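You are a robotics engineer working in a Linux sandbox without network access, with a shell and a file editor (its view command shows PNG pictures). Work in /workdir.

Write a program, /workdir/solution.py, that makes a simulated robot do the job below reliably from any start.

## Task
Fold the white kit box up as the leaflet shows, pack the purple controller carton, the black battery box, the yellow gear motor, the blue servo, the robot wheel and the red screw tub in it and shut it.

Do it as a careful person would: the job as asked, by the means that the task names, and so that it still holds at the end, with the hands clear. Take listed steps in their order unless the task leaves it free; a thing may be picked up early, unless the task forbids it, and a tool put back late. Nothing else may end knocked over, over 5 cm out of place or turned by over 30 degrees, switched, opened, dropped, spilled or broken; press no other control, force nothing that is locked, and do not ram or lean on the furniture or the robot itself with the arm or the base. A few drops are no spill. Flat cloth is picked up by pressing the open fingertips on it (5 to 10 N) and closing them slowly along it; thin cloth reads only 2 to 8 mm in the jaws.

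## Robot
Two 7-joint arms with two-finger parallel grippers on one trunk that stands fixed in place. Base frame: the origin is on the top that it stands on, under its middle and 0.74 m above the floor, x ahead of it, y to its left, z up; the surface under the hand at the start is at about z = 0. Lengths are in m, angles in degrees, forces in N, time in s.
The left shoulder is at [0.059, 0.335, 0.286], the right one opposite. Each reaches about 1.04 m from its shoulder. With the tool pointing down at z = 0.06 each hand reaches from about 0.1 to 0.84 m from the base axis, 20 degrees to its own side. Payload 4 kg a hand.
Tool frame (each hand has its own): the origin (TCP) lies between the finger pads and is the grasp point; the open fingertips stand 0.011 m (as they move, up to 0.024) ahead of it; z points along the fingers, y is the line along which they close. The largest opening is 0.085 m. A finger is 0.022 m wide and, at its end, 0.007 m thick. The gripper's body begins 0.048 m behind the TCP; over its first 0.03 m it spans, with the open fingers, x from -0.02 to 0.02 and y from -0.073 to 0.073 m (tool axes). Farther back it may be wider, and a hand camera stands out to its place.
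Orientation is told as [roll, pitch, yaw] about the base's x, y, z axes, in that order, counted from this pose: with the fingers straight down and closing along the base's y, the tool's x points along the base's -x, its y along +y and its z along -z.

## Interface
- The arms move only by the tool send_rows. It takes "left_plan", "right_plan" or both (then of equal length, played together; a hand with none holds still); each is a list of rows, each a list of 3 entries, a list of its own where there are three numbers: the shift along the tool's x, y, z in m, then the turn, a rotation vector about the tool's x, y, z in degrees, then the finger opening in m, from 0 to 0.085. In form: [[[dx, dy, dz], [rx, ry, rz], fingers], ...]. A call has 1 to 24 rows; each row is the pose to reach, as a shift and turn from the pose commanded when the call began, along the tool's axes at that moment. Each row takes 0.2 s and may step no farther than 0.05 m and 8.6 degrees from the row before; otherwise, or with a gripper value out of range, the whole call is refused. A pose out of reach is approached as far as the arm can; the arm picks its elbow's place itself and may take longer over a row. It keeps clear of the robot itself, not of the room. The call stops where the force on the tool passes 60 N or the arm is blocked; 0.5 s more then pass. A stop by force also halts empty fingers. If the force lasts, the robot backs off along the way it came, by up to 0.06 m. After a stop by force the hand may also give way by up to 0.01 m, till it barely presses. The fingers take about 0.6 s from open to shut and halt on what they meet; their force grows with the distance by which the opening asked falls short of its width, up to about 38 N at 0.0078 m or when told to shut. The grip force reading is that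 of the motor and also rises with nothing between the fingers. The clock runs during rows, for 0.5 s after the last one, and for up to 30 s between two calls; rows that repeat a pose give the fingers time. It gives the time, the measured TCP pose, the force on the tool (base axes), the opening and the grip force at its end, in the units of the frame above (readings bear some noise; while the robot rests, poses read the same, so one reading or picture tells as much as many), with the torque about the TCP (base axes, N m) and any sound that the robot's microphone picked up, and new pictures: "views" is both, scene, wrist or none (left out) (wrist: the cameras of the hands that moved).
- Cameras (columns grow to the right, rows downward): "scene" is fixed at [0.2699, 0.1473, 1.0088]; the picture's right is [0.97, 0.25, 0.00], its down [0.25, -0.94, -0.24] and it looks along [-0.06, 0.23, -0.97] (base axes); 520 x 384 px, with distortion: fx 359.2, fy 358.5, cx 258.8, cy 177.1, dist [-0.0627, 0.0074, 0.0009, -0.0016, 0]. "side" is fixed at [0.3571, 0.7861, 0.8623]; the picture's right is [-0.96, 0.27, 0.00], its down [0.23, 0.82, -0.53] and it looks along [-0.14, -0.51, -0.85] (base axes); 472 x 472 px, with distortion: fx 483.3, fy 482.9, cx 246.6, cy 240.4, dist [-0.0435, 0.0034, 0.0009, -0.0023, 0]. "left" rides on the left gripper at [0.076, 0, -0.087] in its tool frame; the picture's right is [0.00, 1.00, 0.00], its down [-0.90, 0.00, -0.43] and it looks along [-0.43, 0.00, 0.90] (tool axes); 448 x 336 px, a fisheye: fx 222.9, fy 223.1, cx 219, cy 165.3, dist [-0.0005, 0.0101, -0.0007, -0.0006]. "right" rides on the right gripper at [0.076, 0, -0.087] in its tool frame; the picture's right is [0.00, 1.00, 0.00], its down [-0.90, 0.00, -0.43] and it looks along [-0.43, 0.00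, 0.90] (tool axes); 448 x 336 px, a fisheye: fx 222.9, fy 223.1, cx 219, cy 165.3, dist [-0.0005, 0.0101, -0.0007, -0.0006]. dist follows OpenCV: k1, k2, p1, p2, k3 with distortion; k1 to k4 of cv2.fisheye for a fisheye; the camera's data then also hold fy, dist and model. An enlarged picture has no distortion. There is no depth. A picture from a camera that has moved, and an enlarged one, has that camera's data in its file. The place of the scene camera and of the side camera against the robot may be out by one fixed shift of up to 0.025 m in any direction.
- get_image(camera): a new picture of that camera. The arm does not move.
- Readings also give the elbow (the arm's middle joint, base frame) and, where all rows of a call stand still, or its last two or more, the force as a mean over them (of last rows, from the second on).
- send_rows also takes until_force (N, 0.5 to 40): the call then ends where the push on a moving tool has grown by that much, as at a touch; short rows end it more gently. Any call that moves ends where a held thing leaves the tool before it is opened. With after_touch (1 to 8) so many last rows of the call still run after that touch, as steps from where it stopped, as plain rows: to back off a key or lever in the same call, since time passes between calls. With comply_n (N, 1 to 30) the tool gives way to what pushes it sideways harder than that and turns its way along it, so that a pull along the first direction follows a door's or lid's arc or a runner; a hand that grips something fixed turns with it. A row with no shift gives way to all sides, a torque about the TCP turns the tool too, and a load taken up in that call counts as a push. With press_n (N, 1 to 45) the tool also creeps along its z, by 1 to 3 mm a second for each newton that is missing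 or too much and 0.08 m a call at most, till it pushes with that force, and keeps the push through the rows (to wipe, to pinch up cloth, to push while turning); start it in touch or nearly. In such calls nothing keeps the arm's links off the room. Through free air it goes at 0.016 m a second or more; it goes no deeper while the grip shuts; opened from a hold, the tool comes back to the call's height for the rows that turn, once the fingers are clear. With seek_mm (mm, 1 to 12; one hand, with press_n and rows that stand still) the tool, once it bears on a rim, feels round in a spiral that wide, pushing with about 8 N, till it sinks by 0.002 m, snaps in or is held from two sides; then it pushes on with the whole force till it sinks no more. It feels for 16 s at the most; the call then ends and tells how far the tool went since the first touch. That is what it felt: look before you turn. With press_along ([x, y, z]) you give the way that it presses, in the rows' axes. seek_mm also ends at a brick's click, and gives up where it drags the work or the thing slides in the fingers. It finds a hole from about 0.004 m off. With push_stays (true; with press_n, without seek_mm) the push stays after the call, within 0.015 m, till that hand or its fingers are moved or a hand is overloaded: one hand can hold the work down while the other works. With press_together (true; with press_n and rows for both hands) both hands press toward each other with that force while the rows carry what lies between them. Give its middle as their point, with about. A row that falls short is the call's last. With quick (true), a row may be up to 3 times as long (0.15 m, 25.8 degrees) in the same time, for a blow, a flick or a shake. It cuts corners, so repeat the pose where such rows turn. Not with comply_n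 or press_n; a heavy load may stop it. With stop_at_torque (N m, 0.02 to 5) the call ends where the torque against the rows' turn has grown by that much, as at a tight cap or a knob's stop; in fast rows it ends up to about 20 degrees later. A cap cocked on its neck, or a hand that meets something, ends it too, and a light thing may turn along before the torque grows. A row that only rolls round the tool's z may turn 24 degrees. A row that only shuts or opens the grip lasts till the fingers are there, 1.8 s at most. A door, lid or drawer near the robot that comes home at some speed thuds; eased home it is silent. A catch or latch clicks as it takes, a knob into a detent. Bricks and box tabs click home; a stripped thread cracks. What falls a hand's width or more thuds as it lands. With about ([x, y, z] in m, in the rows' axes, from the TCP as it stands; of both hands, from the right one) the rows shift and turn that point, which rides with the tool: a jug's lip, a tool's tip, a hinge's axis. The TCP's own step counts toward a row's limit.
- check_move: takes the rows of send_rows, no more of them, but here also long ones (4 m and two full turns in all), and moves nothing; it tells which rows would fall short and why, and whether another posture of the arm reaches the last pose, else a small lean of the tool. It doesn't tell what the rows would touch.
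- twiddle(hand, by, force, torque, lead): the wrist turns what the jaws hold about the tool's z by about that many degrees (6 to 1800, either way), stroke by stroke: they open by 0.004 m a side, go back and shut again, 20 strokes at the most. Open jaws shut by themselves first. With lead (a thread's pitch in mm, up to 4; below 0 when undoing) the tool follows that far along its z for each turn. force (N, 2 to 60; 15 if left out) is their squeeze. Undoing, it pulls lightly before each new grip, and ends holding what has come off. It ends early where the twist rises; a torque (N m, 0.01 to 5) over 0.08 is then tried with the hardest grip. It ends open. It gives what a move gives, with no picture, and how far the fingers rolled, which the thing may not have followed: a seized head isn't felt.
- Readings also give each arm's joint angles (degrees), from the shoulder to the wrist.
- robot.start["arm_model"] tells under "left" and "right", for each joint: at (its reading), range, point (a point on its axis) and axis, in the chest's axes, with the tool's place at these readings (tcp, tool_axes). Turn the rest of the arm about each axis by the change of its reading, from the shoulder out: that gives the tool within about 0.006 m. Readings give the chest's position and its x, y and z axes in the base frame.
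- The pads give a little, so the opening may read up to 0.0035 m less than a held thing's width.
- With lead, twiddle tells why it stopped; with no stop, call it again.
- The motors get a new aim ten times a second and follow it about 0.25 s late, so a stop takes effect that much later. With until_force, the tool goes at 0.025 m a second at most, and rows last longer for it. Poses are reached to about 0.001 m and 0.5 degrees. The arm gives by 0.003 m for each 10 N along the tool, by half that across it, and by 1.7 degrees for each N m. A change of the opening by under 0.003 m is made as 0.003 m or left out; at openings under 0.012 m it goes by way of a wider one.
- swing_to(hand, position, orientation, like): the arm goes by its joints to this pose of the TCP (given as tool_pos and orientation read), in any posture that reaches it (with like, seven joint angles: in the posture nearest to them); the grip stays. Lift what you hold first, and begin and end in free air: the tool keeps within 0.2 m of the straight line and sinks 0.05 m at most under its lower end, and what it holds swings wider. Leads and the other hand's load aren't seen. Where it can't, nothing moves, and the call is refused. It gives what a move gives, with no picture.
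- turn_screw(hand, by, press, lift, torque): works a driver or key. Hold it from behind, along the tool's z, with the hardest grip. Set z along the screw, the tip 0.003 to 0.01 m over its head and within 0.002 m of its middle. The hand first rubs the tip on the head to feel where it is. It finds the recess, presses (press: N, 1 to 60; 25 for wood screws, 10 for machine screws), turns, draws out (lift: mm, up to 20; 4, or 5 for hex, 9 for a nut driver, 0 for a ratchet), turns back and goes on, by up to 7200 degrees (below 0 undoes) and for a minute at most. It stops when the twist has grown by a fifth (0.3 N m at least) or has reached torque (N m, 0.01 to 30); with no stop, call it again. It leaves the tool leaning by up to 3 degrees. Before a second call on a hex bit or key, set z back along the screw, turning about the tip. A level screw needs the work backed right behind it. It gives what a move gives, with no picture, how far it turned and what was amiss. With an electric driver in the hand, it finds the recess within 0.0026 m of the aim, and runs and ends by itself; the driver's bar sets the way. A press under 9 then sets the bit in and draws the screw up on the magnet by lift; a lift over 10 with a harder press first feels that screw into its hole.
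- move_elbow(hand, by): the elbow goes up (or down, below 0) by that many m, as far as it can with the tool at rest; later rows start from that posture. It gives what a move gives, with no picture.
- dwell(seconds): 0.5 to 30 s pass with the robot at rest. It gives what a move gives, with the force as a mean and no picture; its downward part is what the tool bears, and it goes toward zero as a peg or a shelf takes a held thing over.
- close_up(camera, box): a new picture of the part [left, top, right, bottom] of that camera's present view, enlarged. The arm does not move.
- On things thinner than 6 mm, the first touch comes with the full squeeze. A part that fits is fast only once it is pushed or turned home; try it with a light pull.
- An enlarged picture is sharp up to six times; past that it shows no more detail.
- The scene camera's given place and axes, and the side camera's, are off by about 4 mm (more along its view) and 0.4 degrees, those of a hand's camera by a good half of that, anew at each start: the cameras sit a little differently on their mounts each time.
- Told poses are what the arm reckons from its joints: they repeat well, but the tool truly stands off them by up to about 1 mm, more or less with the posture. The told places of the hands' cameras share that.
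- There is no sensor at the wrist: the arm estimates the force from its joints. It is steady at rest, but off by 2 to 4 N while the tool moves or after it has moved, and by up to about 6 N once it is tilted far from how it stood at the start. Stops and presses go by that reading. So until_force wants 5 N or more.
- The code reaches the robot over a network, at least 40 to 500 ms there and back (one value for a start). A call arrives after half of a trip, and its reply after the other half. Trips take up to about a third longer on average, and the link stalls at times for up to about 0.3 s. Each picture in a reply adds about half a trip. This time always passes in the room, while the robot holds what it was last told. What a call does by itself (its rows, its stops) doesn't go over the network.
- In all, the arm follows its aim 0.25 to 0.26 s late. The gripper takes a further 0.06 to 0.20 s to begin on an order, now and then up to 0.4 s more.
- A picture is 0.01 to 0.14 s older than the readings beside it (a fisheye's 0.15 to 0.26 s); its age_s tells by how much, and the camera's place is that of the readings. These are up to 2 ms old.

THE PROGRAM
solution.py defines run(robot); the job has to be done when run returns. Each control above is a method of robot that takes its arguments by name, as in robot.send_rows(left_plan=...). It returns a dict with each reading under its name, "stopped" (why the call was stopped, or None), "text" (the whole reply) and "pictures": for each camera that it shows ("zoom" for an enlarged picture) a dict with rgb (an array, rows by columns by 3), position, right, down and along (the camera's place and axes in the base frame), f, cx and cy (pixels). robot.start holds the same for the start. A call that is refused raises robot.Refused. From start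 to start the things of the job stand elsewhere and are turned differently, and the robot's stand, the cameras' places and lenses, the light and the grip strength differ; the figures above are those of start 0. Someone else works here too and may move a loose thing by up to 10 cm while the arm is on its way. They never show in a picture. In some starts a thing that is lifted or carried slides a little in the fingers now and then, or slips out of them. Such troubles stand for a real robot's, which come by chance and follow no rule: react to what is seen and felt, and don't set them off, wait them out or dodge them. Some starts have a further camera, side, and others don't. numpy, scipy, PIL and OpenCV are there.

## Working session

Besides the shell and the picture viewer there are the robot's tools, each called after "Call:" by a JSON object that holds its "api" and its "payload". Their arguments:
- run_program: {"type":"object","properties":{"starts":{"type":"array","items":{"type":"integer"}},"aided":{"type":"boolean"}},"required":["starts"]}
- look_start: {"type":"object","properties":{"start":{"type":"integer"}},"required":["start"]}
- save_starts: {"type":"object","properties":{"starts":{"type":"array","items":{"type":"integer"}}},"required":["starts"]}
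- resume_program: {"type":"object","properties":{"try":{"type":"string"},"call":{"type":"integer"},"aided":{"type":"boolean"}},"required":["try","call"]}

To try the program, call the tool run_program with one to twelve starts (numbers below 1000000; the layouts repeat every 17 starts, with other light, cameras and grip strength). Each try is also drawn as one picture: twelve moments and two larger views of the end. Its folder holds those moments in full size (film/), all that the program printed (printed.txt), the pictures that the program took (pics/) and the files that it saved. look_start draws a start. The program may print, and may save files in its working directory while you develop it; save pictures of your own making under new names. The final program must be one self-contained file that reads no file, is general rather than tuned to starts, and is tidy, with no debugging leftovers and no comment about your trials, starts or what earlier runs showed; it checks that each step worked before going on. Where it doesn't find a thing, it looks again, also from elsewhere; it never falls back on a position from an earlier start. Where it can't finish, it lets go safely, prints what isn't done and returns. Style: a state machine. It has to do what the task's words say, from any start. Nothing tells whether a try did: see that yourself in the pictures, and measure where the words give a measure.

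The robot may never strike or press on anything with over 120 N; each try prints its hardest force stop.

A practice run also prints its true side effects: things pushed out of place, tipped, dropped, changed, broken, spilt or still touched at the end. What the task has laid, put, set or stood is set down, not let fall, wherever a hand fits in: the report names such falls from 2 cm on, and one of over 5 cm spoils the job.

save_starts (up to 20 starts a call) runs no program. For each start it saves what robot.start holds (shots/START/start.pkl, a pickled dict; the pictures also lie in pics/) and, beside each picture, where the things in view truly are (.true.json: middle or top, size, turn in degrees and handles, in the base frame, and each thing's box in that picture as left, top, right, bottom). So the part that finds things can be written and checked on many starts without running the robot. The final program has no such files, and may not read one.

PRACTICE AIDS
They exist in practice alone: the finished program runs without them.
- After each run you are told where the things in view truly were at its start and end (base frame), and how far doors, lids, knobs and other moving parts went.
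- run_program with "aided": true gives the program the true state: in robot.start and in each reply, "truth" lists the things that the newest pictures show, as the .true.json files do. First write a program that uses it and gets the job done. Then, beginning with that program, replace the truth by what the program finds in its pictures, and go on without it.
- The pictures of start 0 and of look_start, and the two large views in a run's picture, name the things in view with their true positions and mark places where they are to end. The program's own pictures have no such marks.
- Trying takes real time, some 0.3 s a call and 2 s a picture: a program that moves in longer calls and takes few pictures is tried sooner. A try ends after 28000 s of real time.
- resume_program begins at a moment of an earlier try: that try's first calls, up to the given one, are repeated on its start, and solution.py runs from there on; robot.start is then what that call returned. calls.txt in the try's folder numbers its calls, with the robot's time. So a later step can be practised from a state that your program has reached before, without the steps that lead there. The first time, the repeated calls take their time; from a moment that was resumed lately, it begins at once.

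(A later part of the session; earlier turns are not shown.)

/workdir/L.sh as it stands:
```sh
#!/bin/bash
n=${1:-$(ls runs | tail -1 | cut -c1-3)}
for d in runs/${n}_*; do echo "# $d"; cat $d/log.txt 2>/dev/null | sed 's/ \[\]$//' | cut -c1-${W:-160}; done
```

```bash
cd /workdir && cat src/37_pictures.py src/38_tracking.py
```

```text
# ---------------------------------------------------------------- pictures

TABLE_TINT = vec(0.537, 0.69, 0.582)
HUES = {"red": (358, 14), "orange": (27, 11), "yellow": (50, 11), "blue": (222, 22), "purple": (275, 25)}
POLE_SPHERES = np.array([(0, 0, z, 0.05) for z in (0.02, 0.06)] + [(x, 0, 0.09, 0.042) for x in (-0.09, -0.04, 0.025)]
                        + [(*MAST(Z * z), 0.028) for z in np.arange(0, 0.8, 0.03)])
BASE_SPHERES = np.array([(x, y, z, 0.053 if z < 0.2 else 0.068) for x, y in ARM_FOOT.values()
                         for z in np.arange(0.01, 0.32, 0.04)])


def ramp(values, zero, width):
    return np.clip((values - zero) / width, -1, 1)


def table_gains(rgb):
    """The gains that make the card white, judged by the table's colour; None if too little of it shows."""
    colour = cv2.blur(rgb.astype(np.float32), (5, 5))[::3, ::3]
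    green = colour[(colour[..., 1] > 1.04 * colour[..., 0] + 1) & (colour[..., 1] > 1.1 * colour[..., 2])]
    return TABLE_TINT / np.median(green, 0) if len(green) > 800 else None


class View:
    """A picture with its camera, and what its pixels say for or against each paint."""

    def __init__(self, camera, picture, gains, robot_spheres):
        self.camera, self.fisheye = camera, picture.get("model") == "fisheye"
        self.told = self.frame = Frame(picture["position"], np.array([picture[k] for k in ("right", "down", "along")]).T)
        self.focus, self.middle = vec(picture["f"], picture.get("fy", picture["f"])), vec(picture["cx"], picture["cy"])
        self.dist = np.array(picture.get("dist", np.zeros(5)), float)
        self.colour = cv2.GaussianBlur((picture["rgb"] * gains).astype(np.float32), (0, 0), 0.6)
        self.size, self.contrast = self.colour.shape[1::-1], self.colour[..., 1] - self.colour[..., 0]
        red, green, blue = np.moveaxis(cv2.GaussianBlur(self.colour, (0, 0), 0.6) + 0.02, 2, 0)
        self.rays = self.coarse_rays()
        rim = self.enlarged(self.rays[..., 2] < 0.47)
        self.green = np.minimum(ramp(np.log(green / red), 0.11, 0.05), ramp(np.log(green / blue), 0.03, 0.05))
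        self.green[rim | (green < 0.17)] = -1
        self.robot = self.covered_by(robot_spheres) | rim

    def coarse_rays(self):
        lens = np.array([[self.focus[0], 0, self.middle[0]], [0, self.focus[1], self.middle[1]], [0, 0, 1]])
        grid = np.stack(np.meshgrid(*[np.arange(1.5, n, 4) for n in self.size]), -1)
        flat = (cv2.fisheye if self.fisheye else cv2).undistortPoints(grid.reshape(-1, 1, 2), lens, self.dist)
        return unit(np.c_[flat[:, 0], np.ones(len(flat))]).reshape(*grid.shape[:2], 3).astype(np.float32)

    def enlarged(self, coarse_mask):
        return cv2.resize(coarse_mask.astype(np.uint8), self.size, interpolation=cv2.INTER_NEAREST) > 0

    def covered_by(self, spheres):
        centres = self.frame.local(spheres[:, :3])
        beyond = dot(centres, centres) - spheres[:, 3] ** 2
        near = self.rays @ centres[beyond > 0].T.astype(np.float32) > np.sqrt(beyond[beyond > 0])
        return self.enlarged(ndimage.binary_dilation(near.any(-1)))

    def off(self, table):
        """The pixels that look past the table."""
        rays = self.rays @ self.frame.axes.T
        ground = self.frame.origin + rays * (self.frame.origin[2] / np.maximum(-rays[..., 2:], 1e-3))
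        return self.enlarged((table.distance(ground * (1, 1, 0)) > -0.004) | (rays[..., 2] > -0.05))

    def lens(self, local):
        x, y, z = np.moveaxis(local, -1, 0)
        if self.fisheye:
            radius = np.hypot(x, y) + 1e-9
            angle = np.arctan2(radius, z)
            scale = angle * np.polyval([*self.dist[::-1], 1], np.minimum(angle, 1.4) ** 2) / radius
            u, v = x * scale, y * scale
        else:
            (k1, k2, p1, p2, k3), u, v = self.dist, x / np.maximum(z, 0.02), y / np.maximum(z, 0.02)
            square = np.minimum(u * u + v * v, 2.0)
            scale = 1 + square * (k1 + square * (k2 + square * k3))
            u, v = (u * (scale + 2 * p1 * v + 2 * p2 * u) + p2 * square, v * (scale + 2 * p2 * u + 2 * p1 * v) + p1 * square)
        return np.clip(np.stack([u, v], -1) * self.focus + self.middle, -3000, 3000)

    def pixels(self, points):
        return self.lens(self.frame.local(points))

    @staticmethod
    def sample(image, pixels, outside=0.0):
        return cv2.remap(image, pixels.astype(np.float32), None, cv2.INTER_LINEAR, None, cv2.BORDER_CONSTANT, outside)

    def mask(self, outlines):
        mask, ends = np.zeros(self.size[::-1], np.uint8), np.cumsum([len(outline) for outline in outlines])
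        for corners in np.split(self.pixels(np.concatenate(outlines)), ends[:-1]):
            cv2.fillPoly(mask, [np.int32(corners * 8 + 0.5)], 1, shift=3)
        return mask

    def evidence(self, paint, unsure):
        """From 1 for a pixel of this paint to -1 for another; 0 where it is unsure, unless the table shows."""
        hue, saturation, value = np.moveaxis(cv2.cvtColor(self.colour, cv2.COLOR_RGB2HSV), 2, 0)
        plain = np.minimum(-self.green, ramp(saturation, 0.3, -0.06))
        if paint == "card":
            verdict = np.where(self.green > 0, -self.green, np.maximum(np.minimum(plain, ramp(value, 0.45, 0.1)), 0))
        elif paint == "grey":
            verdict = np.minimum(plain, ramp(value, 0.8, -0.08))
        elif paint == "black":
            verdict = np.minimum(np.maximum(plain, ramp(value, 0.25, -0.05)), ramp(value, 0.44, -0.07))
        else:
            middle, spread = HUES[paint]
            verdict = np.minimum(ramp(saturation, 0.3, 0.12), ramp(np.abs(wrap(hue - middle)), spread, -3))
            verdict = np.maximum(verdict, np.minimum(plain, hulls(verdict > 0)))
        return np.where((self.robot | unsure) & (self.green < 0), 0, verdict).astype(np.float32)


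def hulls(mask):
    """1 within the hull of each patch, which takes in its print and labels, and -1 outside."""
    filled = np.zeros(mask.shape, np.uint8)
    for patch in cv2.findContours(mask.astype(np.uint8), cv2.RETR_EXTERNAL, cv2.CHAIN_APPROX_SIMPLE)[0]:
        cv2.fillConvexPoly(filled, cv2.convexHull(patch), 1)
    return cv2.erode(filled, np.ones((3, 3))) * 2.0 - 1


class Shape:
    """Flat painted outlines in a thing's own frame."""

    def __init__(self, parts):
        self.outlines = collections.defaultdict(list)
        for paint, outline in parts:
            self.outlines[paint].append(outline)
        self.radius = max(np.linalg.norm(outline[:, :2], axis=1).max() for _, outline in parts)
        self.cell = np.clip(self.radius / 10, 0.003, 0.01)

    def placed(self, frame, paint=None):
        return [frame(outline) for name, outlines in self.outlines.items() if paint in (None, name) for outline in outlines]

    def layers(self, thickness):
        layers = collections.defaultdict(list)
        for paint, outlines in self.outlines.items():
            for outline in outlines:
                layers[paint, int(outline[:, 2].mean() / thickness)].append(outline)
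        return layers


def slab(x0, x1, y0, y1, z=0.0):
    return dense_outline(np.array([(x0, y0, z), (x1, y0, z), (x1, y1, z), (x0, y1, z)], float), 0.03)


def prism(paint, outline, height):
    return [(paint, outline + Z * z) for z in np.linspace(0.003, 0.003 + height, 4)]


def disc(radius, z):
    return np.array([(*polar(radius, angle), z) for angle in range(0, 360, 20)])


def box_shape(folds):
    frames = panel_frames(Frame(), folds)
    return Shape([("card", frames[name](rim)) for name, rim in RIMS.items()])


class Judge:
    """Scores placed shapes against some views."""

    def __init__(self, views, unsure):
        self.views, self.unsure, self.known = views, [unsure(view) for view in views], {}

    def evidence(self, paint):
        if paint not in self.known:
            self.known[paint] = [view.evidence(paint, unsure) for view, unsure in zip(self.views, self.unsure)]
        return zip(self.views, self.known[paint])

    def tally(self, shape, frame):
        """The sum of the evidence under the shape, and the sum of its sizes."""
        under = [image[view.mask(shape.placed(frame, paint)) > 0]
                 for paint in shape.outlines for view, image in self.evidence(paint)]
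        return sum(float(values.sum()) for values in under), sum(float(np.abs(values).sum()) for values in under)

    def score(self, shape, frame):
        return self.tally(shape, frame)[0]

    def climb(self, shape, frame, step, finest=0.0008):
        """The best frame near this one."""
        best = self.score(shape, frame)
        while step > finest:
            moves = np.r_[np.eye(3), -np.eye(3)] * (step, step, np.degrees(step / shape.radius))
            improved = False
            for move in moves:
                trial = frame.moved(*move)
                score = self.score(shape, trial)
                if score > best:
                    best, frame, improved = score, trial, True
            step = step if improved else step / 2
        return frame

    def ground_map(self, paint, points):
        """The least evidence that any view has for each point of a grid."""
        seen = np.array([view.sample(image, view.pixels(points)) for view, image in self.evidence(paint)])
        least = np.where(np.abs(seen) > 0.05, seen, 2).min(0)
        return np.where(least < 2, least, 0).astype(np.float32)

    def search(self, shape, centre, reach, count):
        """The likeliest frames of a shape within reach of a place: its paint ends at its outline and has no gaps."""
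        cell = shape.cell
        half, span = int(shape.radius / cell) + 4, int(reach / cell)
        ticks = np.arange(-span - half, span + half + 1) * cell
        layers = shape.layers(0.045)
        heights = {key: np.concatenate(outlines)[:, 2].mean() for key, outlines in layers.items()}
        maps = {key: self.ground_map(key[0], np.stack(np.meshgrid(centre[0] + ticks, centre[1] + ticks, [z]), -1)[:, :, 0])
                for key, z in heights.items()}
        yaws, scores = np.arange(0, 360, 6 if shape.radius > 0.1 else 15), []
        for yaw in yaws:
            stamps = {key: np.zeros((2 * half + 1,) * 2, np.float32) for key in layers}
            for key, stamp in stamps.items():
                for outline in layers[key]:
                    cv2.fillPoly(stamp, [np.int32(((outline @ turn(Z, yaw).T)[:, :2] / cell + half) * 8)], 1, shift=3)
            whole, score, block = np.max(list(stamps.values()), 0), 0, np.ones((5, 5))
            for key, stamp in stamps.items():
                rim = stamp * (1 - cv2.erode(whole, block)) - cv2.dilate(stamp, block) * (1 - whole)
                score += cv2.matchTemplate(maps[key], rim, cv2.TM_CCORR)
                score += cv2.matchTemplate(np.minimum(maps[key], 0), stamp, cv2.TM_CCORR)
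            scores.append(score)
        scores = np.array(scores)
        peaks = np.argwhere(scores == ndimage.maximum_filter(scores, (7, 9, 9), mode=("wrap", "nearest", "nearest")))
        peaks = peaks[np.argsort(-scores[tuple(peaks.T)])[:count]]
        return [Frame.on_table(centre[0] + (i - span) * cell, centre[1] + (j - span) * cell, yaws[k]) for k, j, i in peaks]

    def outline_score(self, shape, frame):
        """The same measure as in the search, taken in the pictures themselves."""
        score, block = 0.0, np.ones((9, 9))
        for paint in shape.outlines:
            for view, image in self.evidence(paint):
                mask = view.mask(shape.placed(frame, paint))
                score += image[cv2.erode(mask, block) < mask].sum() - image[cv2.dilate(mask, block) > mask].sum()
                score += np.minimum(image[mask > 0], 0).sum()
        return score

    def candidates(self, shape, centre, reach, count):
        """Frames that a shape may have within reach of a place, the best first."""
        frames = [self.climb(shape, frame, shape.cell, shape.cell / 3) for frame in self.search(shape, centre, reach, count)]
        return sorted(frames, key=lambda frame: -self.outline_score(shape, frame))

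    def find(self, shape, centre, reach, count=3):
        return self.climb(shape, self.candidates(shape, centre, reach, count)[0], shape.cell / 3, 0.0004)

    def coverage(self, shape, frame):
        """How well the shape is borne out (up to 1) by the view that does so best, of those that show it large enough."""
        paint, best = next(iter(shape.outlines)), 0.0
        for view, image in self.evidence(paint):
            mask = view.mask(shape.placed(frame, paint))
            ring = image[cv2.dilate(mask, np.ones((9, 9))) > cv2.dilate(mask, np.ones((3, 3)))]
            best = max(best, (image[mask > 0].sum() - np.maximum(ring, 0).sum()) / max(int(mask.sum()), 30))
        return best


# ---------------------------------------------------------------- following the box

CAMERAS = ("scene", "side", "left", "right")
CREASES = [name for name in PANELS if name != "floor"]
MOUNT_SPREAD = {"scene": (0.013, 0.45), "side": (0.013, 0.45), "left": (0.0025, 0.25), "right": (0.0025, 0.25)}
POSTURE_SPREAD = {"scene": (0.0003, 0.01), "side": (0.0003, 0.01), "left": (0.0005, 0.08), "right": (0.0005, 0.08)}


def edge_samples():
    """Points along the panels' edges: their panel, place and direction."""
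    names, points, tangents = [], [], []
    for name, panel in PANELS.items():
        rim = dense_outline(panel.outline, 0.008)
        steps = np.roll(rim, -1, 0) - rim
        long = np.linalg.norm(steps, axis=1) > 0.004
        names += [name] * long.sum()
        points.append((rim + steps / 2)[long])
        tangents.append(unit(steps[long]))
    return names, np.concatenate(points), np.concatenate(tangents)


EDGE_PANELS, EDGE_POINTS, EDGE_TANGENTS = edge_samples()
EDGE_CARRIED = np.array([[carried_by(name, [crease]) for crease in CREASES] for name in EDGE_PANELS])


def six(spread):
    return np.repeat([spread[0], np.radians(spread[1])], 3)


class Tracker:
    """The box's place, its creases and the cameras' mounts, fitted together to the card's outline on the table."""

    def __init__(self):
        self.state = np.zeros(3 + len(CREASES) + 6 * len(CAMERAS))
        self.cov = np.diag(np.r_[np.ones(3), np.full(len(CREASES), np.radians(0.7)),
                                 np.ravel([six(MOUNT_SPREAD[camera]) for camera in CAMERAS])] ** 2)

    @property
    def box(self):
        return Frame.on_table(*self.state[:2], np.degrees(self.state[2]))

    @property
    def folds(self):
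        return dict(zip(CREASES, np.degrees(self.state[3:])))

    def doubt(self, crease=None):
        """How unsure a crease's angle is, or else the place of the card's far ends."""
        spread = np.sqrt(np.diag(self.cov))
        return np.degrees(spread[3 + CREASES.index(crease)]) if crease else np.linalg.norm(spread[:3] * (1, 1, 0.2))

    def reset(self, index, value, spread):
        self.state[index], self.cov[index], self.cov[:, index] = value, 0, 0
        self.cov[index, index] = spread ** 2

    def put_box(self, frame, spread):
        for index, value in enumerate((*frame.origin[:2], np.radians(frame.yaw))):
            self.reset(index, value, spread * (5 if index == 2 else 1))

    def put_folds(self, folds, spread):
        for name, angle in folds.items():
            self.reset(3 + CREASES.index(name), np.radians(angle), np.radians(spread))

    def loosen(self, shift, bend):
        bends = np.radians(bend) * np.where(np.abs(self.state[3:3 + len(CREASES)]) > 0.05, 1, 0.3)
        self.cov += np.diag(np.r_[shift, shift, 5 * shift, bends, np.tile(six((0.00005, 0.005)), len(CAMERAS))] ** 2)

    @staticmethod
    def mount_index(view):
        return 3 + len(CREASES) + 6 * CAMERAS.index(view.camera) + np.arange(6)

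    def aim(self, view, extra=0.0):
        error = self.state[self.mount_index(view)] + extra
        view.frame = view.told @ Frame(error[:3], Rotation.from_rotvec(error[3:]).as_matrix())

    def edges(self):
        """The edge samples in the base frame: places, directions, their panels' normals, and how the state moves them."""
        frames, box = panel_frames(self.box, self.folds), self.box
        axes = np.array([frames[name].axes for name in EDGE_PANELS])
        points = np.einsum("nij,nj->ni", axes, EDGE_POINTS) + [frames[name].origin for name in EDGE_PANELS]
        pivots = np.array([frames[name].axes @ np.cross(PANELS[name].outward, Z) for name in CREASES])
        centres = np.array([frames[name](PANELS[name].crease) for name in CREASES])
        bending = np.cross(pivots, points[:, None] - centres) * EDGE_CARRIED[..., None]
        sliding = np.stack([X + 0 * points, Y + 0 * points, np.cross(Z, points - box.origin)], 1)
        return points, np.einsum("nij,nj->ni", axes, EDGE_TANGENTS), axes[:, :, 2], np.concatenate([sliding, bending], 1)

    @staticmethod
    def measure(view, card, outlines, edges, reach):
        """For the outline's samples that a view shows: how far outside the seen edge lies (px), and the slopes of that."""
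        points, tangents, faces, motions = edges
        local = view.frame.local(points)
        pixels = view.lens(local)
        slopes = np.stack([view.lens(local + 1e-4 * axis) - pixels for axis in np.eye(3)], -1) / 1e-4
        along = unit(np.einsum("nij,nj->ni", slopes, tangents @ view.frame.axes))
        normals = along[:, ::-1] * (1, -1)
        thickness = np.abs(dot(normals, np.einsum("nij,nj->ni", slopes, faces @ view.frame.axes))) * CARD / 2
        mask = view.mask(outlines).astype(np.float32)
        covered = [view.sample(mask, (pixels + side * 2.5 * normals)[None], 1.0)[0] for side in (1, -1)]
        normals = normals * np.sign(covered[1] - covered[0])[:, None]
        keep = np.flatnonzero((np.abs(covered[1] - covered[0]) > 0.9) & (local[:, 2] > 0.03))
        if not len(keep):
            return np.zeros(0), np.zeros((0, motions.shape[1] + 6)), np.zeros(0)
        offsets = np.arange(-reach - 3, reach + 3.1, 0.5)
        line = pixels[keep, None] + (thickness[keep, None] + offsets)[..., None] * normals[keep, None]
        profile = sum(view.sample(view.contrast, line + aside * along[keep, None]) for aside in (-1.5, 0, 1.5)) / 3
        rise = np.gradient(profile, axis=1)
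        inside, outside = view.sample(card, line), view.sample(view.green, line)
        valid = (inside[:, :-12] > 0.3) & (outside[:, 12:] > 0.3)
        strength = np.where(valid, rise[:, 6:-6], 0) * np.exp(-0.5 * (offsets[6:-6] / reach) ** 2)
        found = strength.max(1) > 0.008
        window = strength.argmax(1)[:, None] + 6 + np.arange(-4, 5)
        peak = np.take_along_axis(rise, window, 1)
        peak = np.maximum(peak - 0.4 * peak[:, 4:5], 0) + 1e-9
        misses = (dot(peak, offsets[window]) / peak.sum(1))[found]
        keep = keep[found]
        pull = np.einsum("ni,nij->nj", normals[keep], slopes[keep])
        slope = np.c_[np.einsum("nj,nkj->nk", pull @ view.frame.axes.T, motions[keep]), -pull, np.cross(pull, local[keep])]
        return misses, slope, np.hypot(0.5, 0.0005 * np.linalg.norm(pull, axis=1))

    def update(self, judge):
        """Take a judge's views in; gives the number of edge samples that fit."""
        seen = list(judge.evidence("card"))
        size, own = len(self.state), 3 + len(CREASES)
        prior = np.r_[self.state, np.zeros(6 * len(seen))]
        trust = np.diag(np.r_[np.zeros(size), np.ravel([six(POSTURE_SPREAD[view.camera]) for view, _ in seen]) ** -2.0])
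        trust[:size, :size] = np.linalg.inv(self.cov)
        state = prior.copy()
        for reach in (11, 8, 6, 4, 3, 2.5, 2.5):
            information, gradient, fitting = trust.copy(), trust @ (prior - state), 0
            edges, outlines = self.edges(), box_shape(self.folds).placed(self.box)
            for k, (view, card) in enumerate(seen):
                posture = size + 6 * k + np.arange(6)
                self.aim(view, state[posture])
                misses, slope, noise = self.measure(view, card, outlines, edges, reach)
                index, slope = np.r_[:own, self.mount_index(view), posture], np.c_[slope, slope[:, own:]]
                weights = 0.3 / noise ** 2 / (1 + (misses / (0.4 * reach)) ** 2) ** 2
                information[np.ix_(index, index)] += (slope.T * weights) @ slope
                gradient[index] += slope.T @ (weights * misses)
                fitting += np.sum(np.abs(misses) < 1.2)
            cov = np.linalg.inv(information)
            state += cov @ gradient
            self.state = state[:size].copy()
        self.cov = cov[:size, :size]
        return fitting
```

```bash
cd /workdir && cat src/39_room.py; cat v4.py lib.py
```

```text
# ---------------------------------------------------------------- the room

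LEAFLET_SLOPE = Frame((0, -0.0965, 0), turn(X, 63))
LEAFLET = Shape([("card", LEAFLET_SLOPE(slab(-0.21, 0.21, y, y + 0.0495))) for y in np.arange(6) * 0.0495]
                + [("card", slab(-0.21, 0.21, -0.0965, 0.0965, 0.002))])
TRAY = Shape([("grey", slab(-0.095, 0.095, -0.125, 0.125, 0.008))])
SERVO_OUTLINE = np.array([(-17, -17, 0), (17, -17, 0), (21, 5, 0), (17, 11, 0), (-8, 16, 0), (-17, 11, 0), (-21, 5, 0)]) / 1000
LOOKS = {
    "purple controller carton": Shape(prism("purple", slab(-0.027, 0.027, -0.017, 0.017), 0.018)),
    "black battery box": Shape(prism("black", slab(-0.026, 0.026, -0.014, 0.014), 0.017)),
    "yellow gear motor": Shape(prism("yellow", slab(-0.026, 0.009, -0.011, 0.011), 0.019)
                               + [("black", slab(0.021, 0.026, -0.008, 0.008, 0.018))]),
    "blue servo": Shape(prism("blue", SERVO_OUTLINE, 0.016)),
    "robot wheel": Shape([("orange", disc(0.015, 0.021))]),
    "red screw tub": Shape([("red", disc(0.0185, z)) for z in (0.018, 0.022)]),
}
MAP_STEP = 0.005
MAP_TICKS = np.arange(-1.3, 1.3, MAP_STEP)
MAP_GRID = np.stack(np.meshgrid(MAP_TICKS, MAP_TICKS, [0.0]), -1)[:, :, 0]


def table_map(views):
    """The cells of the map where some view shows the bare table."""
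    bare = np.zeros(MAP_GRID.shape[:2], bool)
    for view in views:
        offsets = MAP_GRID - view.frame.origin
        steep = np.linalg.norm(offsets, axis=-1) < 3.6 * view.frame.origin[2]
        bare |= (view.sample(view.green, view.pixels(MAP_GRID)) > 0.5) & steep & (offsets @ view.frame.axes[:, 2] > 0)
    return ndimage.binary_opening(bare, np.ones((2, 2)))


def table_block(bare):
    """The table as the narrowest rectangle round its bare cells and the robot's feet."""
    regions = ndimage.label(ndimage.binary_dilation(ndimage.binary_opening(bare, np.ones((5, 5))), iterations=20))[0]
    cells = MAP_GRID[bare & (regions == np.bincount(regions[bare & (regions > 0)]).argmax())][::3]
    frames = [Frame.on_table(0, 0, yaw) for yaw in np.arange(0, 180, 0.5)]
    frame = min(frames, key=lambda f: np.ptp(np.percentile(cells @ f.axes[:, 1], (0.3, 99.7))))
    feet = frame.local([(x, y, 0) for x, y in ARM_FOOT.values()])
    low, high = np.percentile(frame.local(cells), (0.2, 99.8), 0)
    return Block(frame, np.minimum(low, feet.min(0) - 0.1 * X) - Z, np.maximum(high, feet.max(0) + 0.1 * X) + Z)


class Heaps:
    """An obstacle: whatever lies on some cells of the map, taken to be of one height."""

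    def __init__(self, cells, top):
        self.top = top
        self.field = ((ndimage.distance_transform_edt(~cells) - ndimage.distance_transform_edt(cells)) * MAP_STEP
                      if cells.any() else np.ones(cells.shape))

    def distance(self, points):
        cells = np.clip((points[..., :2] - MAP_TICKS[0]) / MAP_STEP + 0.5, 0, len(MAP_TICKS) - 1).astype(int)
        a, b = self.field[cells[..., 1], cells[..., 0]], points[..., 2] - self.top
        return np.hypot(np.maximum(a, 0), np.maximum(b, 0)) + np.minimum(np.maximum(a, b), 0)


def map_cells(outlines):
    cells = np.zeros(MAP_GRID.shape[:2], np.uint8)
    for outline in outlines:
        cv2.fillPoly(cells, [np.int32((outline[:, :2] - MAP_TICKS[0]) / MAP_STEP + 0.5)], 1)
    return cells > 0


def walls_round(table, leaflet, tray):
    """The table stands in a corner: one wall is behind the leaflet, the other at the end away from the tray."""
    back = np.sign(table.frame.axes[:, 1] @ leaflet.axes[:, 1])
    far = -np.sign(table.frame.local(tray.origin)[0] - table.frame.local(leaflet.origin)[0])
    return {"back of the room": Block(table.frame, vec(-3, back * table.half[1], -3), vec(3, back * 3, 3)),
            "end of the room": Block(table.frame, vec(far * table.half[0], -3, -3), vec(far * 3, 3, 3))}


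class Eyes:
    """Takes pictures and keeps what they show: the table, what stands on it, and the box."""

    def __init__(self, robot, hands):
        self.robot, self.hands, self.tracker, self.gains = robot, hands, Tracker(), {}
        self.fixed = [camera for camera in robot.start["pictures"] if camera not in HANDS]
        self.table = self.tray = self.leaflet = self.votes = None
        self.items = {}

    def view(self, camera, picture):
        gains = table_gains(picture["rgb"])
        gains = self.gains.get(camera, np.full(3, 1 / 210)) if gains is None else gains
        self.gains[camera] = (gains + self.gains.get(camera, gains)) / 2
        arms = [np.c_[self.hands.spheres(hand)[0], ARM_RADII] for hand in HANDS]
        view = View(camera, picture, self.gains[camera], np.concatenate([POLE_SPHERES, BASE_SPHERES, *arms]))
        self.tracker.aim(view)
        return view

    def look(self, *cameras):
        return [self.view(camera, self.robot.get_image(camera=camera)["pictures"][camera]) for camera in cameras]

    def judge(self, views, *things):
        """A judge that is unsure of what lies past the table or on these things (shape, frame)."""
        outlines = [outline for shape, frame in things for outline in shape.placed(frame)]
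        return Judge(views, lambda view: view.off(self.table) | (bool(outlines) and view.mask(outlines) > 0))

    def box_judge(self, views):
        return self.judge(views, (TRAY, self.tray), (LEAFLET, self.leaflet))

    def find_item(self, name, views, near=None, reach=0.85):
        """Look for a thing to pack, note where it is and tell whether it was seen."""
        judge, shape = self.judge(views), LOOKS[name]
        frame = judge.find(shape, self.table.frame.origin if near is None else near, reach, 4)
        seen = judge.coverage(shape, frame) > 0.45
        if seen:
            self.items[name] = frame
        return seen

    def find_all(self, views):
        """Find the table, the tray with its things, the leaflet and the blank; tell whether the blank's outline fits."""
        self.table, blank = table_block(table_map(views)), box_shape({})
        middle = self.table.frame.origin
        judge = self.judge(views)
        vivid = np.any([view.sample(image, view.pixels(MAP_GRID + 0.02 * Z)) > 0.5
                        for paint in ("purple", "red") for view, image in judge.evidence(paint)], 0)
        self.tray = judge.find(TRAY, *((np.median(MAP_GRID[vivid], 0), 0.2) if vivid.sum() > 20 else (middle, 0.8)))
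        judge, pairs = self.judge(views, (TRAY, self.tray)), []
        for first, second in ((blank, LEAFLET), (LEAFLET, blank)):
            for frame in judge.candidates(first, middle, 0.75, 6)[:2]:
                other = self.judge(views, (TRAY, self.tray), (first, frame)).candidates(second, middle, 0.75, 3)[0]
                both = Shape([("card", outline) for outline in first.placed(frame) + second.placed(other)])
                pairs.append((judge.score(both, Frame()), *((frame, other) if first is blank else (other, frame))))
        _, box, self.leaflet = max(pairs, key=lambda pair: pair[0])
        self.tracker = Tracker()
        self.tracker.put_box(self.box_judge(views).climb(blank, box, 0.004), 0.01)
        fitting = self.tracker.update(self.box_judge(views))
        for view in views:
            self.tracker.aim(view)
        return fitting > 100

    def obstacles(self, views):
        """All that the arms and the card must keep off, from views in which the blank lies flat."""
        blank, bare = (box_shape({}), self.tracker.box), table_map(views)
        self.table = table_block(bare)
        self.leaflet = self.judge(views, (TRAY, self.tray), blank).climb(LEAFLET, self.leaflet, 0.008)
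        self.tray = self.judge(views, (LEAFLET, self.leaflet), blank).climb(TRAY, self.tray, 0.004)
        things = [blank, (TRAY, self.tray), (LEAFLET, self.leaflet)]
        shown = np.any([view.sample(1 - (view.robot | unsure).astype(np.float32), view.pixels(MAP_GRID)) > 0.9
                        for view, unsure in zip(views, self.judge(views, *things).unsure)], 0)
        known = map_cells([outline for shape, frame in things for outline in shape.placed(frame)])
        known |= clearance(STAND, MAP_GRID[:, :, None]) < 0.01
        other = ~bare & ~ndimage.binary_dilation(known) & (self.table.distance(MAP_GRID) < -0.015)
        heaps = ndimage.binary_opening(other & shown, np.ones((4, 4))) | ndimage.binary_opening(other, np.ones((14, 14)))
        return {"leaflet": Block(self.leaflet @ LEAFLET_SLOPE, vec(-0.21, 0, -0.1), vec(0.21, 0.297, 0.002)),
                "leaflet's foot": Block(self.leaflet, vec(-0.21, -0.0965, 0), vec(0.21, 0.0965, 0.004)),
                "tray": Block(self.tray, vec(-0.095, -0.125, 0), vec(0.095, 0.125, 0.024)),
                "heaps": Heaps(heaps, 0.08), **walls_round(self.table, self.leaflet, self.tray)}

    def expect(self, outcomes, head_start=1.0):
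        """Take the last of a step's outcomes to be so, till the votes of the pictures overtake it."""
        self.votes = np.r_[np.zeros(len(outcomes) - 1), head_start]
        self.tracker.put_folds(outcomes[-1], 7)

    def follow_box(self, views, outcomes=None, reach=0.16):
        """Update the box from new views and, after a step, weigh its outcomes: gives "seen", "unseen" or "lost"."""
        tracker, judge = self.tracker, self.box_judge(views)
        tracker.loosen(0.0003, 0.4)
        shapes = [box_shape({**tracker.folds, **outcome}) for outcome in outcomes or [{}]]
        votes = self.votes if outcomes else np.zeros(1)

        def tried(frame):
            for step in (0.006, 0.002):
                shape = shapes[np.argmax(votes + [judge.score(shape, frame) for shape in shapes])]
                frame = judge.climb(shape, frame, step)
            score, size = judge.tally(shape, frame)
            return score, size, frame, shape

        score, size, frame, shape = tried(tracker.box)
        if size > 600 and score < 0.9 * size:
            frames = judge.candidates(shape, frame.origin, reach, 8)
            others = map(tried, [frame for frame in frames if abs(wrap(frame.yaw - tracker.box.yaw)) < 100][:2])
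            score, size, frame, shape = max([(score + 0.02 * size, size, frame, shape), *others], key=lambda t: t[0])
        if size < 600 or score < 0.85 * size:
            return "unseen" if size < 600 else "lost"
        moved = np.linalg.norm(frame(FLOOR_CORNERS) - tracker.box(FLOOR_CORNERS), axis=1).max()
        if moved > 0.004 and score - judge.score(shape, tracker.box) > 0.015 * size:
            tracker.put_box(frame, 0.004)
        if outcomes:
            self.votes = votes + [judge.score(shape, frame) for shape in shapes]
            if votes.argmax() != self.votes.argmax():
                tracker.put_folds(outcomes[self.votes.argmax()], 7)
        return "seen" if tracker.update(judge) > 25 else "unseen"


import os; os.environ['OMP_NUM_THREADS']='1'
exec(open('/workdir/ld.py').read()); cv2.setNumThreads(1)
def err(f,t,per=360):
    if f is None: return '-'
    if t is None: return '%s'%f.origin[:2]
    return '%d,%d,%d'%(*((f.origin[:2]-t['centre'][:2])*1000).round(),round(wrap(f.yaw-t['yaw'],per)) if per else 0)
class R: pass
for i in map(int,sys.argv[1:]):
    st=lib.start(i); T=lib.truth(i); pl=Planner(st); t0=time.time(); r=R(); r.start=st; E=Eyes(r,Hands(r,pl))
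    views=[E.view(c,p) for c,p in st['pictures'].items() if c!='side' or os.environ.get('SIDE')]
    ok=E.find_all(views); t1=time.time(); ob=E.obstacles(views); [E.find_item(n,views,E.tray.origin,0.16) for n in KINDS]; t2=time.time()
    print(i,ok,'tray',err(E.tray,T.get('goods tray'),180),'| leaf',err(E.leaflet,T.get('box leaflet')),'| box',err(E.tracker.box,T['white kit box']),'|',' '.join(err(E.items.get(n),T[n],0 if k.round else 180) for n,k in KINDS.items()),np.diff([t0,t1,t2]).round(1),flush=True)
    g=MAP_GRID+Z*0.003; im=np.full(g.shape,255,np.uint8); im[E.table.distance(g)<0]=(150,200,150); im[table_map(views)]=(100,170,100); im[map_cells(box_shape({}).placed(E.tracker.box))]=230
    for k,(n,o) in enumerate(list(ob.items())+[('s',s) for s in STAND]): im[o.distance(g)<0]={'heaps':(0,0,255),'tray':(90,90,90),'s':(0,0,0)}.get(n,(200,150,100))
    cv2.imwrite('v/m%02d.png'%i,im[::-1][40:440,100:500])
import pickle,json,numpy as np,cv2
np.set_printoptions(precision=4,suppress=True,linewidth=200)
def project(cam,P):
    P=np.asarray(P,float); d=P-np.array(cam['position'])
    x=d@np.array(cam['right']);y=d@np.array(cam['down']);z=d@np.array(cam['along'])
    m=cam.get('model'); fx=cam['f']; fy=cam.get('fy',fx)
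    if m=='fisheye':
        r=np.hypot(x,y)+1e-12; th=np.arctan2(r,z); k=cam['dist']; t2=th*th
        td=th*(1+t2*(k[0]+t2*(k[1]+t2*(k[2]+t2*k[3])))); u=x/r*td; v=y/r*td
        u=np.where(th<1.45,u,9)
    else:
        zz=np.maximum(z,1e-3);u=x/zz;v=y/zz
        if m=='radial':
            k1,k2,p1,p2,k3=cam['dist']; r2=np.minimum(u*u+v*v,2.5); g=1+r2*(k1+r2*(k2+r2*k3))
            u,v=u*g+2*p1*u*v+p2*(r2+2*u*u), v*g+p1*(r2+2*v*v)+2*p2*u*v
    return np.stack([cam['cx']+fx*u,cam['cy']+fy*v],-1)
def ortho(cam,c,yaw,xr,yr,res,z=0.001,rgb=None):
    xs=np.arange(xr[0],xr[1],res); ys=np.arange(yr[1],yr[0],-res)
    X,Y=np.meshgrid(xs,ys); a=np.radians(yaw)
    P=np.stack([c[0]+X*np.cos(a)-Y*np.sin(a),c[1]+X*np.sin(a)+Y*np.cos(a),X*0+z],-1)
    uv=project(cam,P).astype(np.float32)
    return cv2.remap(cam['rgb'] if rgb is None else rgb,uv[...,0],uv[...,1],cv2.INTER_LINEAR)
def start(i): return pickle.load(open(f'/workdir/shots/{i}/start.pkl','rb'))
def truth(i):
    T={}
    for c in ['scene','side','left','right']:
        try:
            for t in json.load(open(f'/workdir/shots/{i}/pics/000_{c}.true.json'))['things']: T[t['name']]=t
        except FileNotFoundError: pass
    return T
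def loadpic(p):
    c=json.load(open(p[:-4]+'.json')); c['rgb']=cv2.imread(p)[:,:,::-1].copy(); return c
def grid(ims,n):
    H=max(i.shape[0] for i in ims);W=max(i.shape[1] for i in ims)
    ims=[cv2.copyMakeBorder(i,0,H-i.shape[0],0,W-i.shape[1],0) for i in ims]
    while len(ims)%n: ims.append(ims[0]*0)
    return np.vstack([np.hstack(ims[r:r+n]) for r in range(0,len(ims),n)])
```

Call:
{"api": "resume_program", "payload": {"try": "042_start24", "call": 157, "aided": true}}

```text
start 24: the program ran to its end; ended at 413 s after 92 calls; force stops 0; side effects: none; picture: runs/046_start24/film.png
truly, at the start (base frame, m): white kit box middle [0.288, 0.365, 0.001], turned 143.0 degrees; purple controller carton middle [0.616, 0.633, 0.013], turned -127.0 degrees; white kit box inside top [0.288, 0.365, 0.002], turned 143.0 degrees; black battery box middle [0.562, 0.563, 0.013], turned -130.0 degrees; yellow gear motor middle [0.555, 0.679, 0.014], turned -126.0 degrees; blue servo middle [0.503, 0.608, 0.012], turned -129.0 degrees; robot wheel middle [0.495, 0.726, 0.013], turned -125.0 degrees; red screw tub middle [0.441, 0.656, 0.014], turned -128.0 degrees; goods tray middle [0.528, 0.645, 0.005], turned -128.0 degrees; box leaflet middle [0.524, 0.168, 0.133], turned -137.0 degrees; white kit box inner wall middle [0.384, 0.492, 0.001], turned to -0.0 degrees (shut 90.0, open 0.0); white kit box wall top middle [0.367, 0.469, 0.001], turned to -0.0 degrees (shut 90.0, open 0.0); white kit box front wall middle [0.35, 0.446, 0.001], turned to -0.0 degrees (shut 90.0, open 0.0); white kit box left lid wing middle [0.26, 0.133, 0.001], turned to 0.0 degrees (shut 90.0, open 0.0); white kit box right front ear middle [0.248, 0.523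, 0.001], turned to -0.0 degrees (shut 90.0, open 0.0); white kit box left back ear middle [0.329, 0.208, 0.001], turned to 0.0 degrees (shut 90.0, open 0.0)
truly, at the end (base frame, m): white kit box middle [0.207, 0.197, 0.001], turned -16.0 degrees; purple controller carton middle [0.616, 0.633, 0.013], turned -127.0 degrees; white kit box inside top [0.208, 0.198, 0.002], turned -16.0 degrees; black battery box middle [0.562, 0.563, 0.013], turned -130.0 degrees; yellow gear motor middle [0.555, 0.679, 0.014], turned -126.0 degrees; blue servo middle [0.503, 0.608, 0.012], turned -129.0 degrees; robot wheel middle [0.495, 0.726, 0.013], turned -125.0 degrees; red screw tub middle [0.441, 0.656, 0.014], turned -128.0 degrees; white kit box inner wall middle [0.184, 0.117, 0.057], turned to 74.4 degrees (shut 90.0, open 0.0); white kit box wall top middle [0.177, 0.094, 0.045], turned to 32.2 degrees (shut 90.0, open 0.0); white kit box right back ear middle [0.298, 0.245, 0.028], turned to 91.5 degrees (shut 90.0, open 0.0); white kit box front wall middle [0.182, 0.11, 0.022], turned to 51.9 degrees (shut 90.0, open 0.0); white kit box left front ear middle [0.116, 0.148, 0.029], turned to 88.3 degrees (shut 90.0, open 0.0); white kit box right side middle [0.305, 0.169, 0.028], turned to 88.3 degrees (shut 90.0, open 0.0); white kit box right front ear middle [0.256, 0.107, 0.028], turned to 89.1 degrees (shut 90.0, open 0.0); white kit box back wall middle [0.236, 0.294, 0.001], turned to 0.1 degrees (shut 90.0, open 0.0)
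truly, parts that move: white kit box inner wall turns from 90 (shut) to 0 (open) degrees: -0 at the start, -0.1 to 128 on the way, 74.4 at the end; white kit box wall top turns from 90 (shut) to 0 (open) degrees: -0 at the start, -0.1 to 59 on the way, 32.2 at the end; white kit box front wall turns from 90 (shut) to 0 (open) degrees: -0 at the start, -0.1 to 90.6 on the way, 51.9 at the end; white kit box left lid wing turns from 90 (shut) to 0 (open) degrees: 0 at the start, 0 to 0 on the way, 0 at the end; white kit box right front ear turns from 90 (shut) to 0 (open) degrees: -0 at the start, -0 to 95.1 on the way, 89.1 at the end; white kit box left back ear turns from 90 (shut) to 0 (open) degrees: 0 at the start, 0 to 93.7 on the way, 93.6 at the end; white kit box right back ear turns from 90 (shut) to 0 (open) degrees: 91.6 at the start, 91.5 to 91.6 on the way, 91.5 at the end; white kit box right side turns from 90 (shut) to 0 (open) degrees: 88.3 at the start, 88.2 to 88.5 on the way, 88.3 at the end
```

```bash
cd /workdir && W=170 ./L.sh 046
```

```text
# runs/046_start24
FOLD front wall t=311 call=157 m17 r z[0. 0.] x[0. 1.] @[   0 -207] | l z[-0.5 -0.5] x[-0.7  0.7] @[-30  50]
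     rilesc seen box 207,198,-16 d0.6 err -0.5,0.2,0.3 
     ri seen box 207,198,-16 d1.0 err -0.6,0.3,0.4 
  11 tip [   0 -196    1] w0.0 F[-1 -1  2] fw=0 wt=4 iw=16 ls=85 rs=88 lfe=? rfe=? box -0.4,-0.6,-0.4 t0
  12 tip [   1 -192    6] w0.0 F[-1  1  2] fw=0 wt=4 iw=16 ls=85 rs=88 lfe=? rfe=? box -0.4,-0.6,-0.4 t0
  13 tip [   0 -185   19] w0.0 F[-1  2  1] fw=0 wt=10 iw=27 ls=85 rs=88 lfe=? rfe=? box -0.4,-0.6,-0.4 t0
  14 tip [   0 -172   28] w0.0 F[ 0  2 -1] fw=0 wt=16 iw=41 ls=85 rs=? lfe=93 rfe=? box -0.4,-0.6,-0.4 t0
  15 tip [   0 -156   33] w0.0 F[-1  0  1] fw=4 wt=16 iw=57 ls=85 rs=? lfe=93 rfe=? box -0.4,-0.6,-0.4 t0
  16 tip [   0 -137   44] w0.0 F[0 0 2] fw=14 wt=17 iw=70 ls=85 rs=? lfe=93 rfe=? box -0.4,-0.6,-0.4 t0
  17 tip [   0 -111   61] w0.0 F[0 0 2] fw=41 wt=16 iw=74 ls=? rs=? lfe=93 rfe=95 box -0.4,-0.6,0.6 t0
  18 tip [  0 -79  67] w0.0 F[ 0 -1  1] fw=71 wt=14 iw=72 ls=? rs=? lfe=93 rfe=95 box -0.4,-0.6,0.6 t0
  19 tip [  0 -57  60] w0.0 F[ 0 -2  1] fw=90 wt=15 iw=76 ls=? rs=? lfe=93 rfe=95 box -0.4,-0.6,0.6 t0
  20 tip [  0 -65 124] w0.0 F[ 0 -2  3] fw=43 wt=6 iw=42 ls=85 rs=88 lfe=? rfe=? box -0.4,-0.6,0.6 t0
CHECK front wall t=354 call=188 
     leriscsi seen box 207,198,-16 d0.7 err 0.2,0.1,-0.5 wt=37/6 iw=10/42
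   -> OK fw=41/43 wt=37/6 iw=10/42 pinch 0.0 moved 0,0  votes [-6041 -5140 -4012 -4379     0]
FOLD inner wall t=354 call=192 m5 r z[0.7 0. ] x[-0.7  0. ] @[   0 -120] | l z[-0.3  0. ] x[0. 1.] @[30 50]
     rilesc seen box 207,198,-16 d0.6 err 0.5,0.2,-0.6 wt=36/6 iw=12/42
     ri seen box 207,197,-16 d1.4 err 0.5,0.1,-0.6 wt=35/6 iw=12/42
   1 tip [  -1 -157   83] w14.1 F[ 1  1 -1] fw=43 wt=6 iw=42 ls=? rs=88 lfe=93 rfe=? box -0.5,-0.1,0.6 t0
   2 tip [   0 -120   88] w30.8 F[ 0  1 -1] fw=57 wt=7 iw=47 ls=? rs=88 lfe=93 rfe=? box -0.5,-0.1,0.6 t0
   3 tip [   0 -105   88] w60.0 F[ 0  1 -2] fw=72 wt=8 iw=53 ls=? rs=88 lfe=93 rfe=? box -0.5,-0.1,0.6 t0
   4 tip [ -1 -87  84] w75.2 F[ 1  0 -2] fw=85 wt=10 iw=59 ls=? rs=88 lfe=93 rfe=95 box -0.5,-0.1,0.6 t0
   5 tip [  0 -75  65] w75.2 F[ 1  2 -3] fw=91 wt=15 iw=77 ls=? rs=88 lfe=93 rfe=95 box -0.5,-0.1,0.6 t0
   6 tip [  0 -74  48] w75.2 F[ 1  0 -2] fw=91 wt=15 iw=100 ls=? rs=88 lfe=93 rfe=95 box -0.5,-0.1,0.6 t0
   7 tip [  0 -65  31] w50.5 F[ 0  0 -3] fw=90 wt=16 iw=121 ls=? rs=88 lfe=90 rfe=92 box -0.5,-0.1,0.6 t0
   8 tip [  0 -63  25] w25.8 F[ 0 -4 -2] fw=90 wt=28 iw=124 ls=? rs=88 lfe=90 rfe=90 box -0.5,-0.1,0.6 t0
   9 tip [  0 -68  23] w14.8 F[ 0 -1 -2] fw=90 wt=38 iw=128 ls=? rs=88 lfe=90 rfe=90 box -0.5,-0.1,0.6 t0
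  10 tip [ -1 -72  23] w6.5 F[ 1  0 -2] fw=90 wt=53 iw=127 ls=? rs=88 lfe=90 rfe=90 box -0.5,-0.1,0.6 t0
  11 tip [ -1 -72  23] w6.5 F[ 1 -1 -1] fw=90 wt=54 iw=126 ls=? rs=88 lfe=90 rfe=90 box -0.5,-0.1,0.6 t0
  12 tip [ -1 -72  23] w6.5 F[ 1 -1 -1] fw=90 wt=54 iw=125 ls=? rs=88 lfe=90 rfe=90 box -0.5,-0.1,0.6 t0
  13 tip [  0 -72  22] w6.5 F[  0   4 -13] fw=90 wt=55 iw=125 ls=? rs=88 lfe=90 rfe=90 box -0.5,-0.1,0.6 t0
  14 tip [  0 -73  14] w6.5 F[  0   0 -14] fw=90 wt=55 iw=124 ls=? rs=88 lfe=90 rfe=90 box -0.5,-0.1,0.6 t0
  15 tip [  0 -73  13] w6.5 F[  0  -1 -12] fw=90 wt=55 iw=124 ls=? rs=88 lfe=90 rfe=90 box -0.5,-0.1,0.6 t0
  16 tip [  0 -73  11] w6.5 F[  0  -2 -22] fw=90 wt=57 iw=123 ls=? rs=88 lfe=90 rfe=90 box -0.5,-0.1,0.6 t0
  17 tip [  0 -73  10] w6.5 F[  0  -3 -22] fw=90 wt=59 iw=121 ls=? rs=88 lfe=90 rfe=90 box -0.5,-0.1,0.6 t0
  18 tip [  0 -73  12] w6.5 F[ 0 -2  4] fw=90 wt=59 iw=121 ls=? rs=88 lfe=90 rfe=90 box -0.2,-1.1,0.6 t1
  19 tip [  0 -72  16] w20.1 F[ 0  0 -1] fw=90 wt=50 iw=120 ls=? rs=88 lfe=90 rfe=90 box -0.2,-1.1,0.6 t0
  20 tip [  0 -72  16] w20.1 F[ 0  0 -1] fw=90 wt=50 iw=120 ls=? rs=88 lfe=90 rfe=90 box -0.2,-1.1,0.6 t0
  21 tip [  0 -73 108] w20.1 F[ 0  2 -1] fw=52 wt=32 iw=74 ls=? rs=88 lfe=88 rfe=? box -0.2,-1.1,0.6 t0
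CHECK inner wall t=409 call=244 
     leriscsi seen box 207,197,-16 d0.8 err 0.1,0.6,-0.4 wt=58/32 iw=38/74
   -> FAILED fw=48/? wt=58/? iw=38/? pinch 0.0141 moved 0,0  votes [-12664      0  -2878  -8708]
ENOUGH
```

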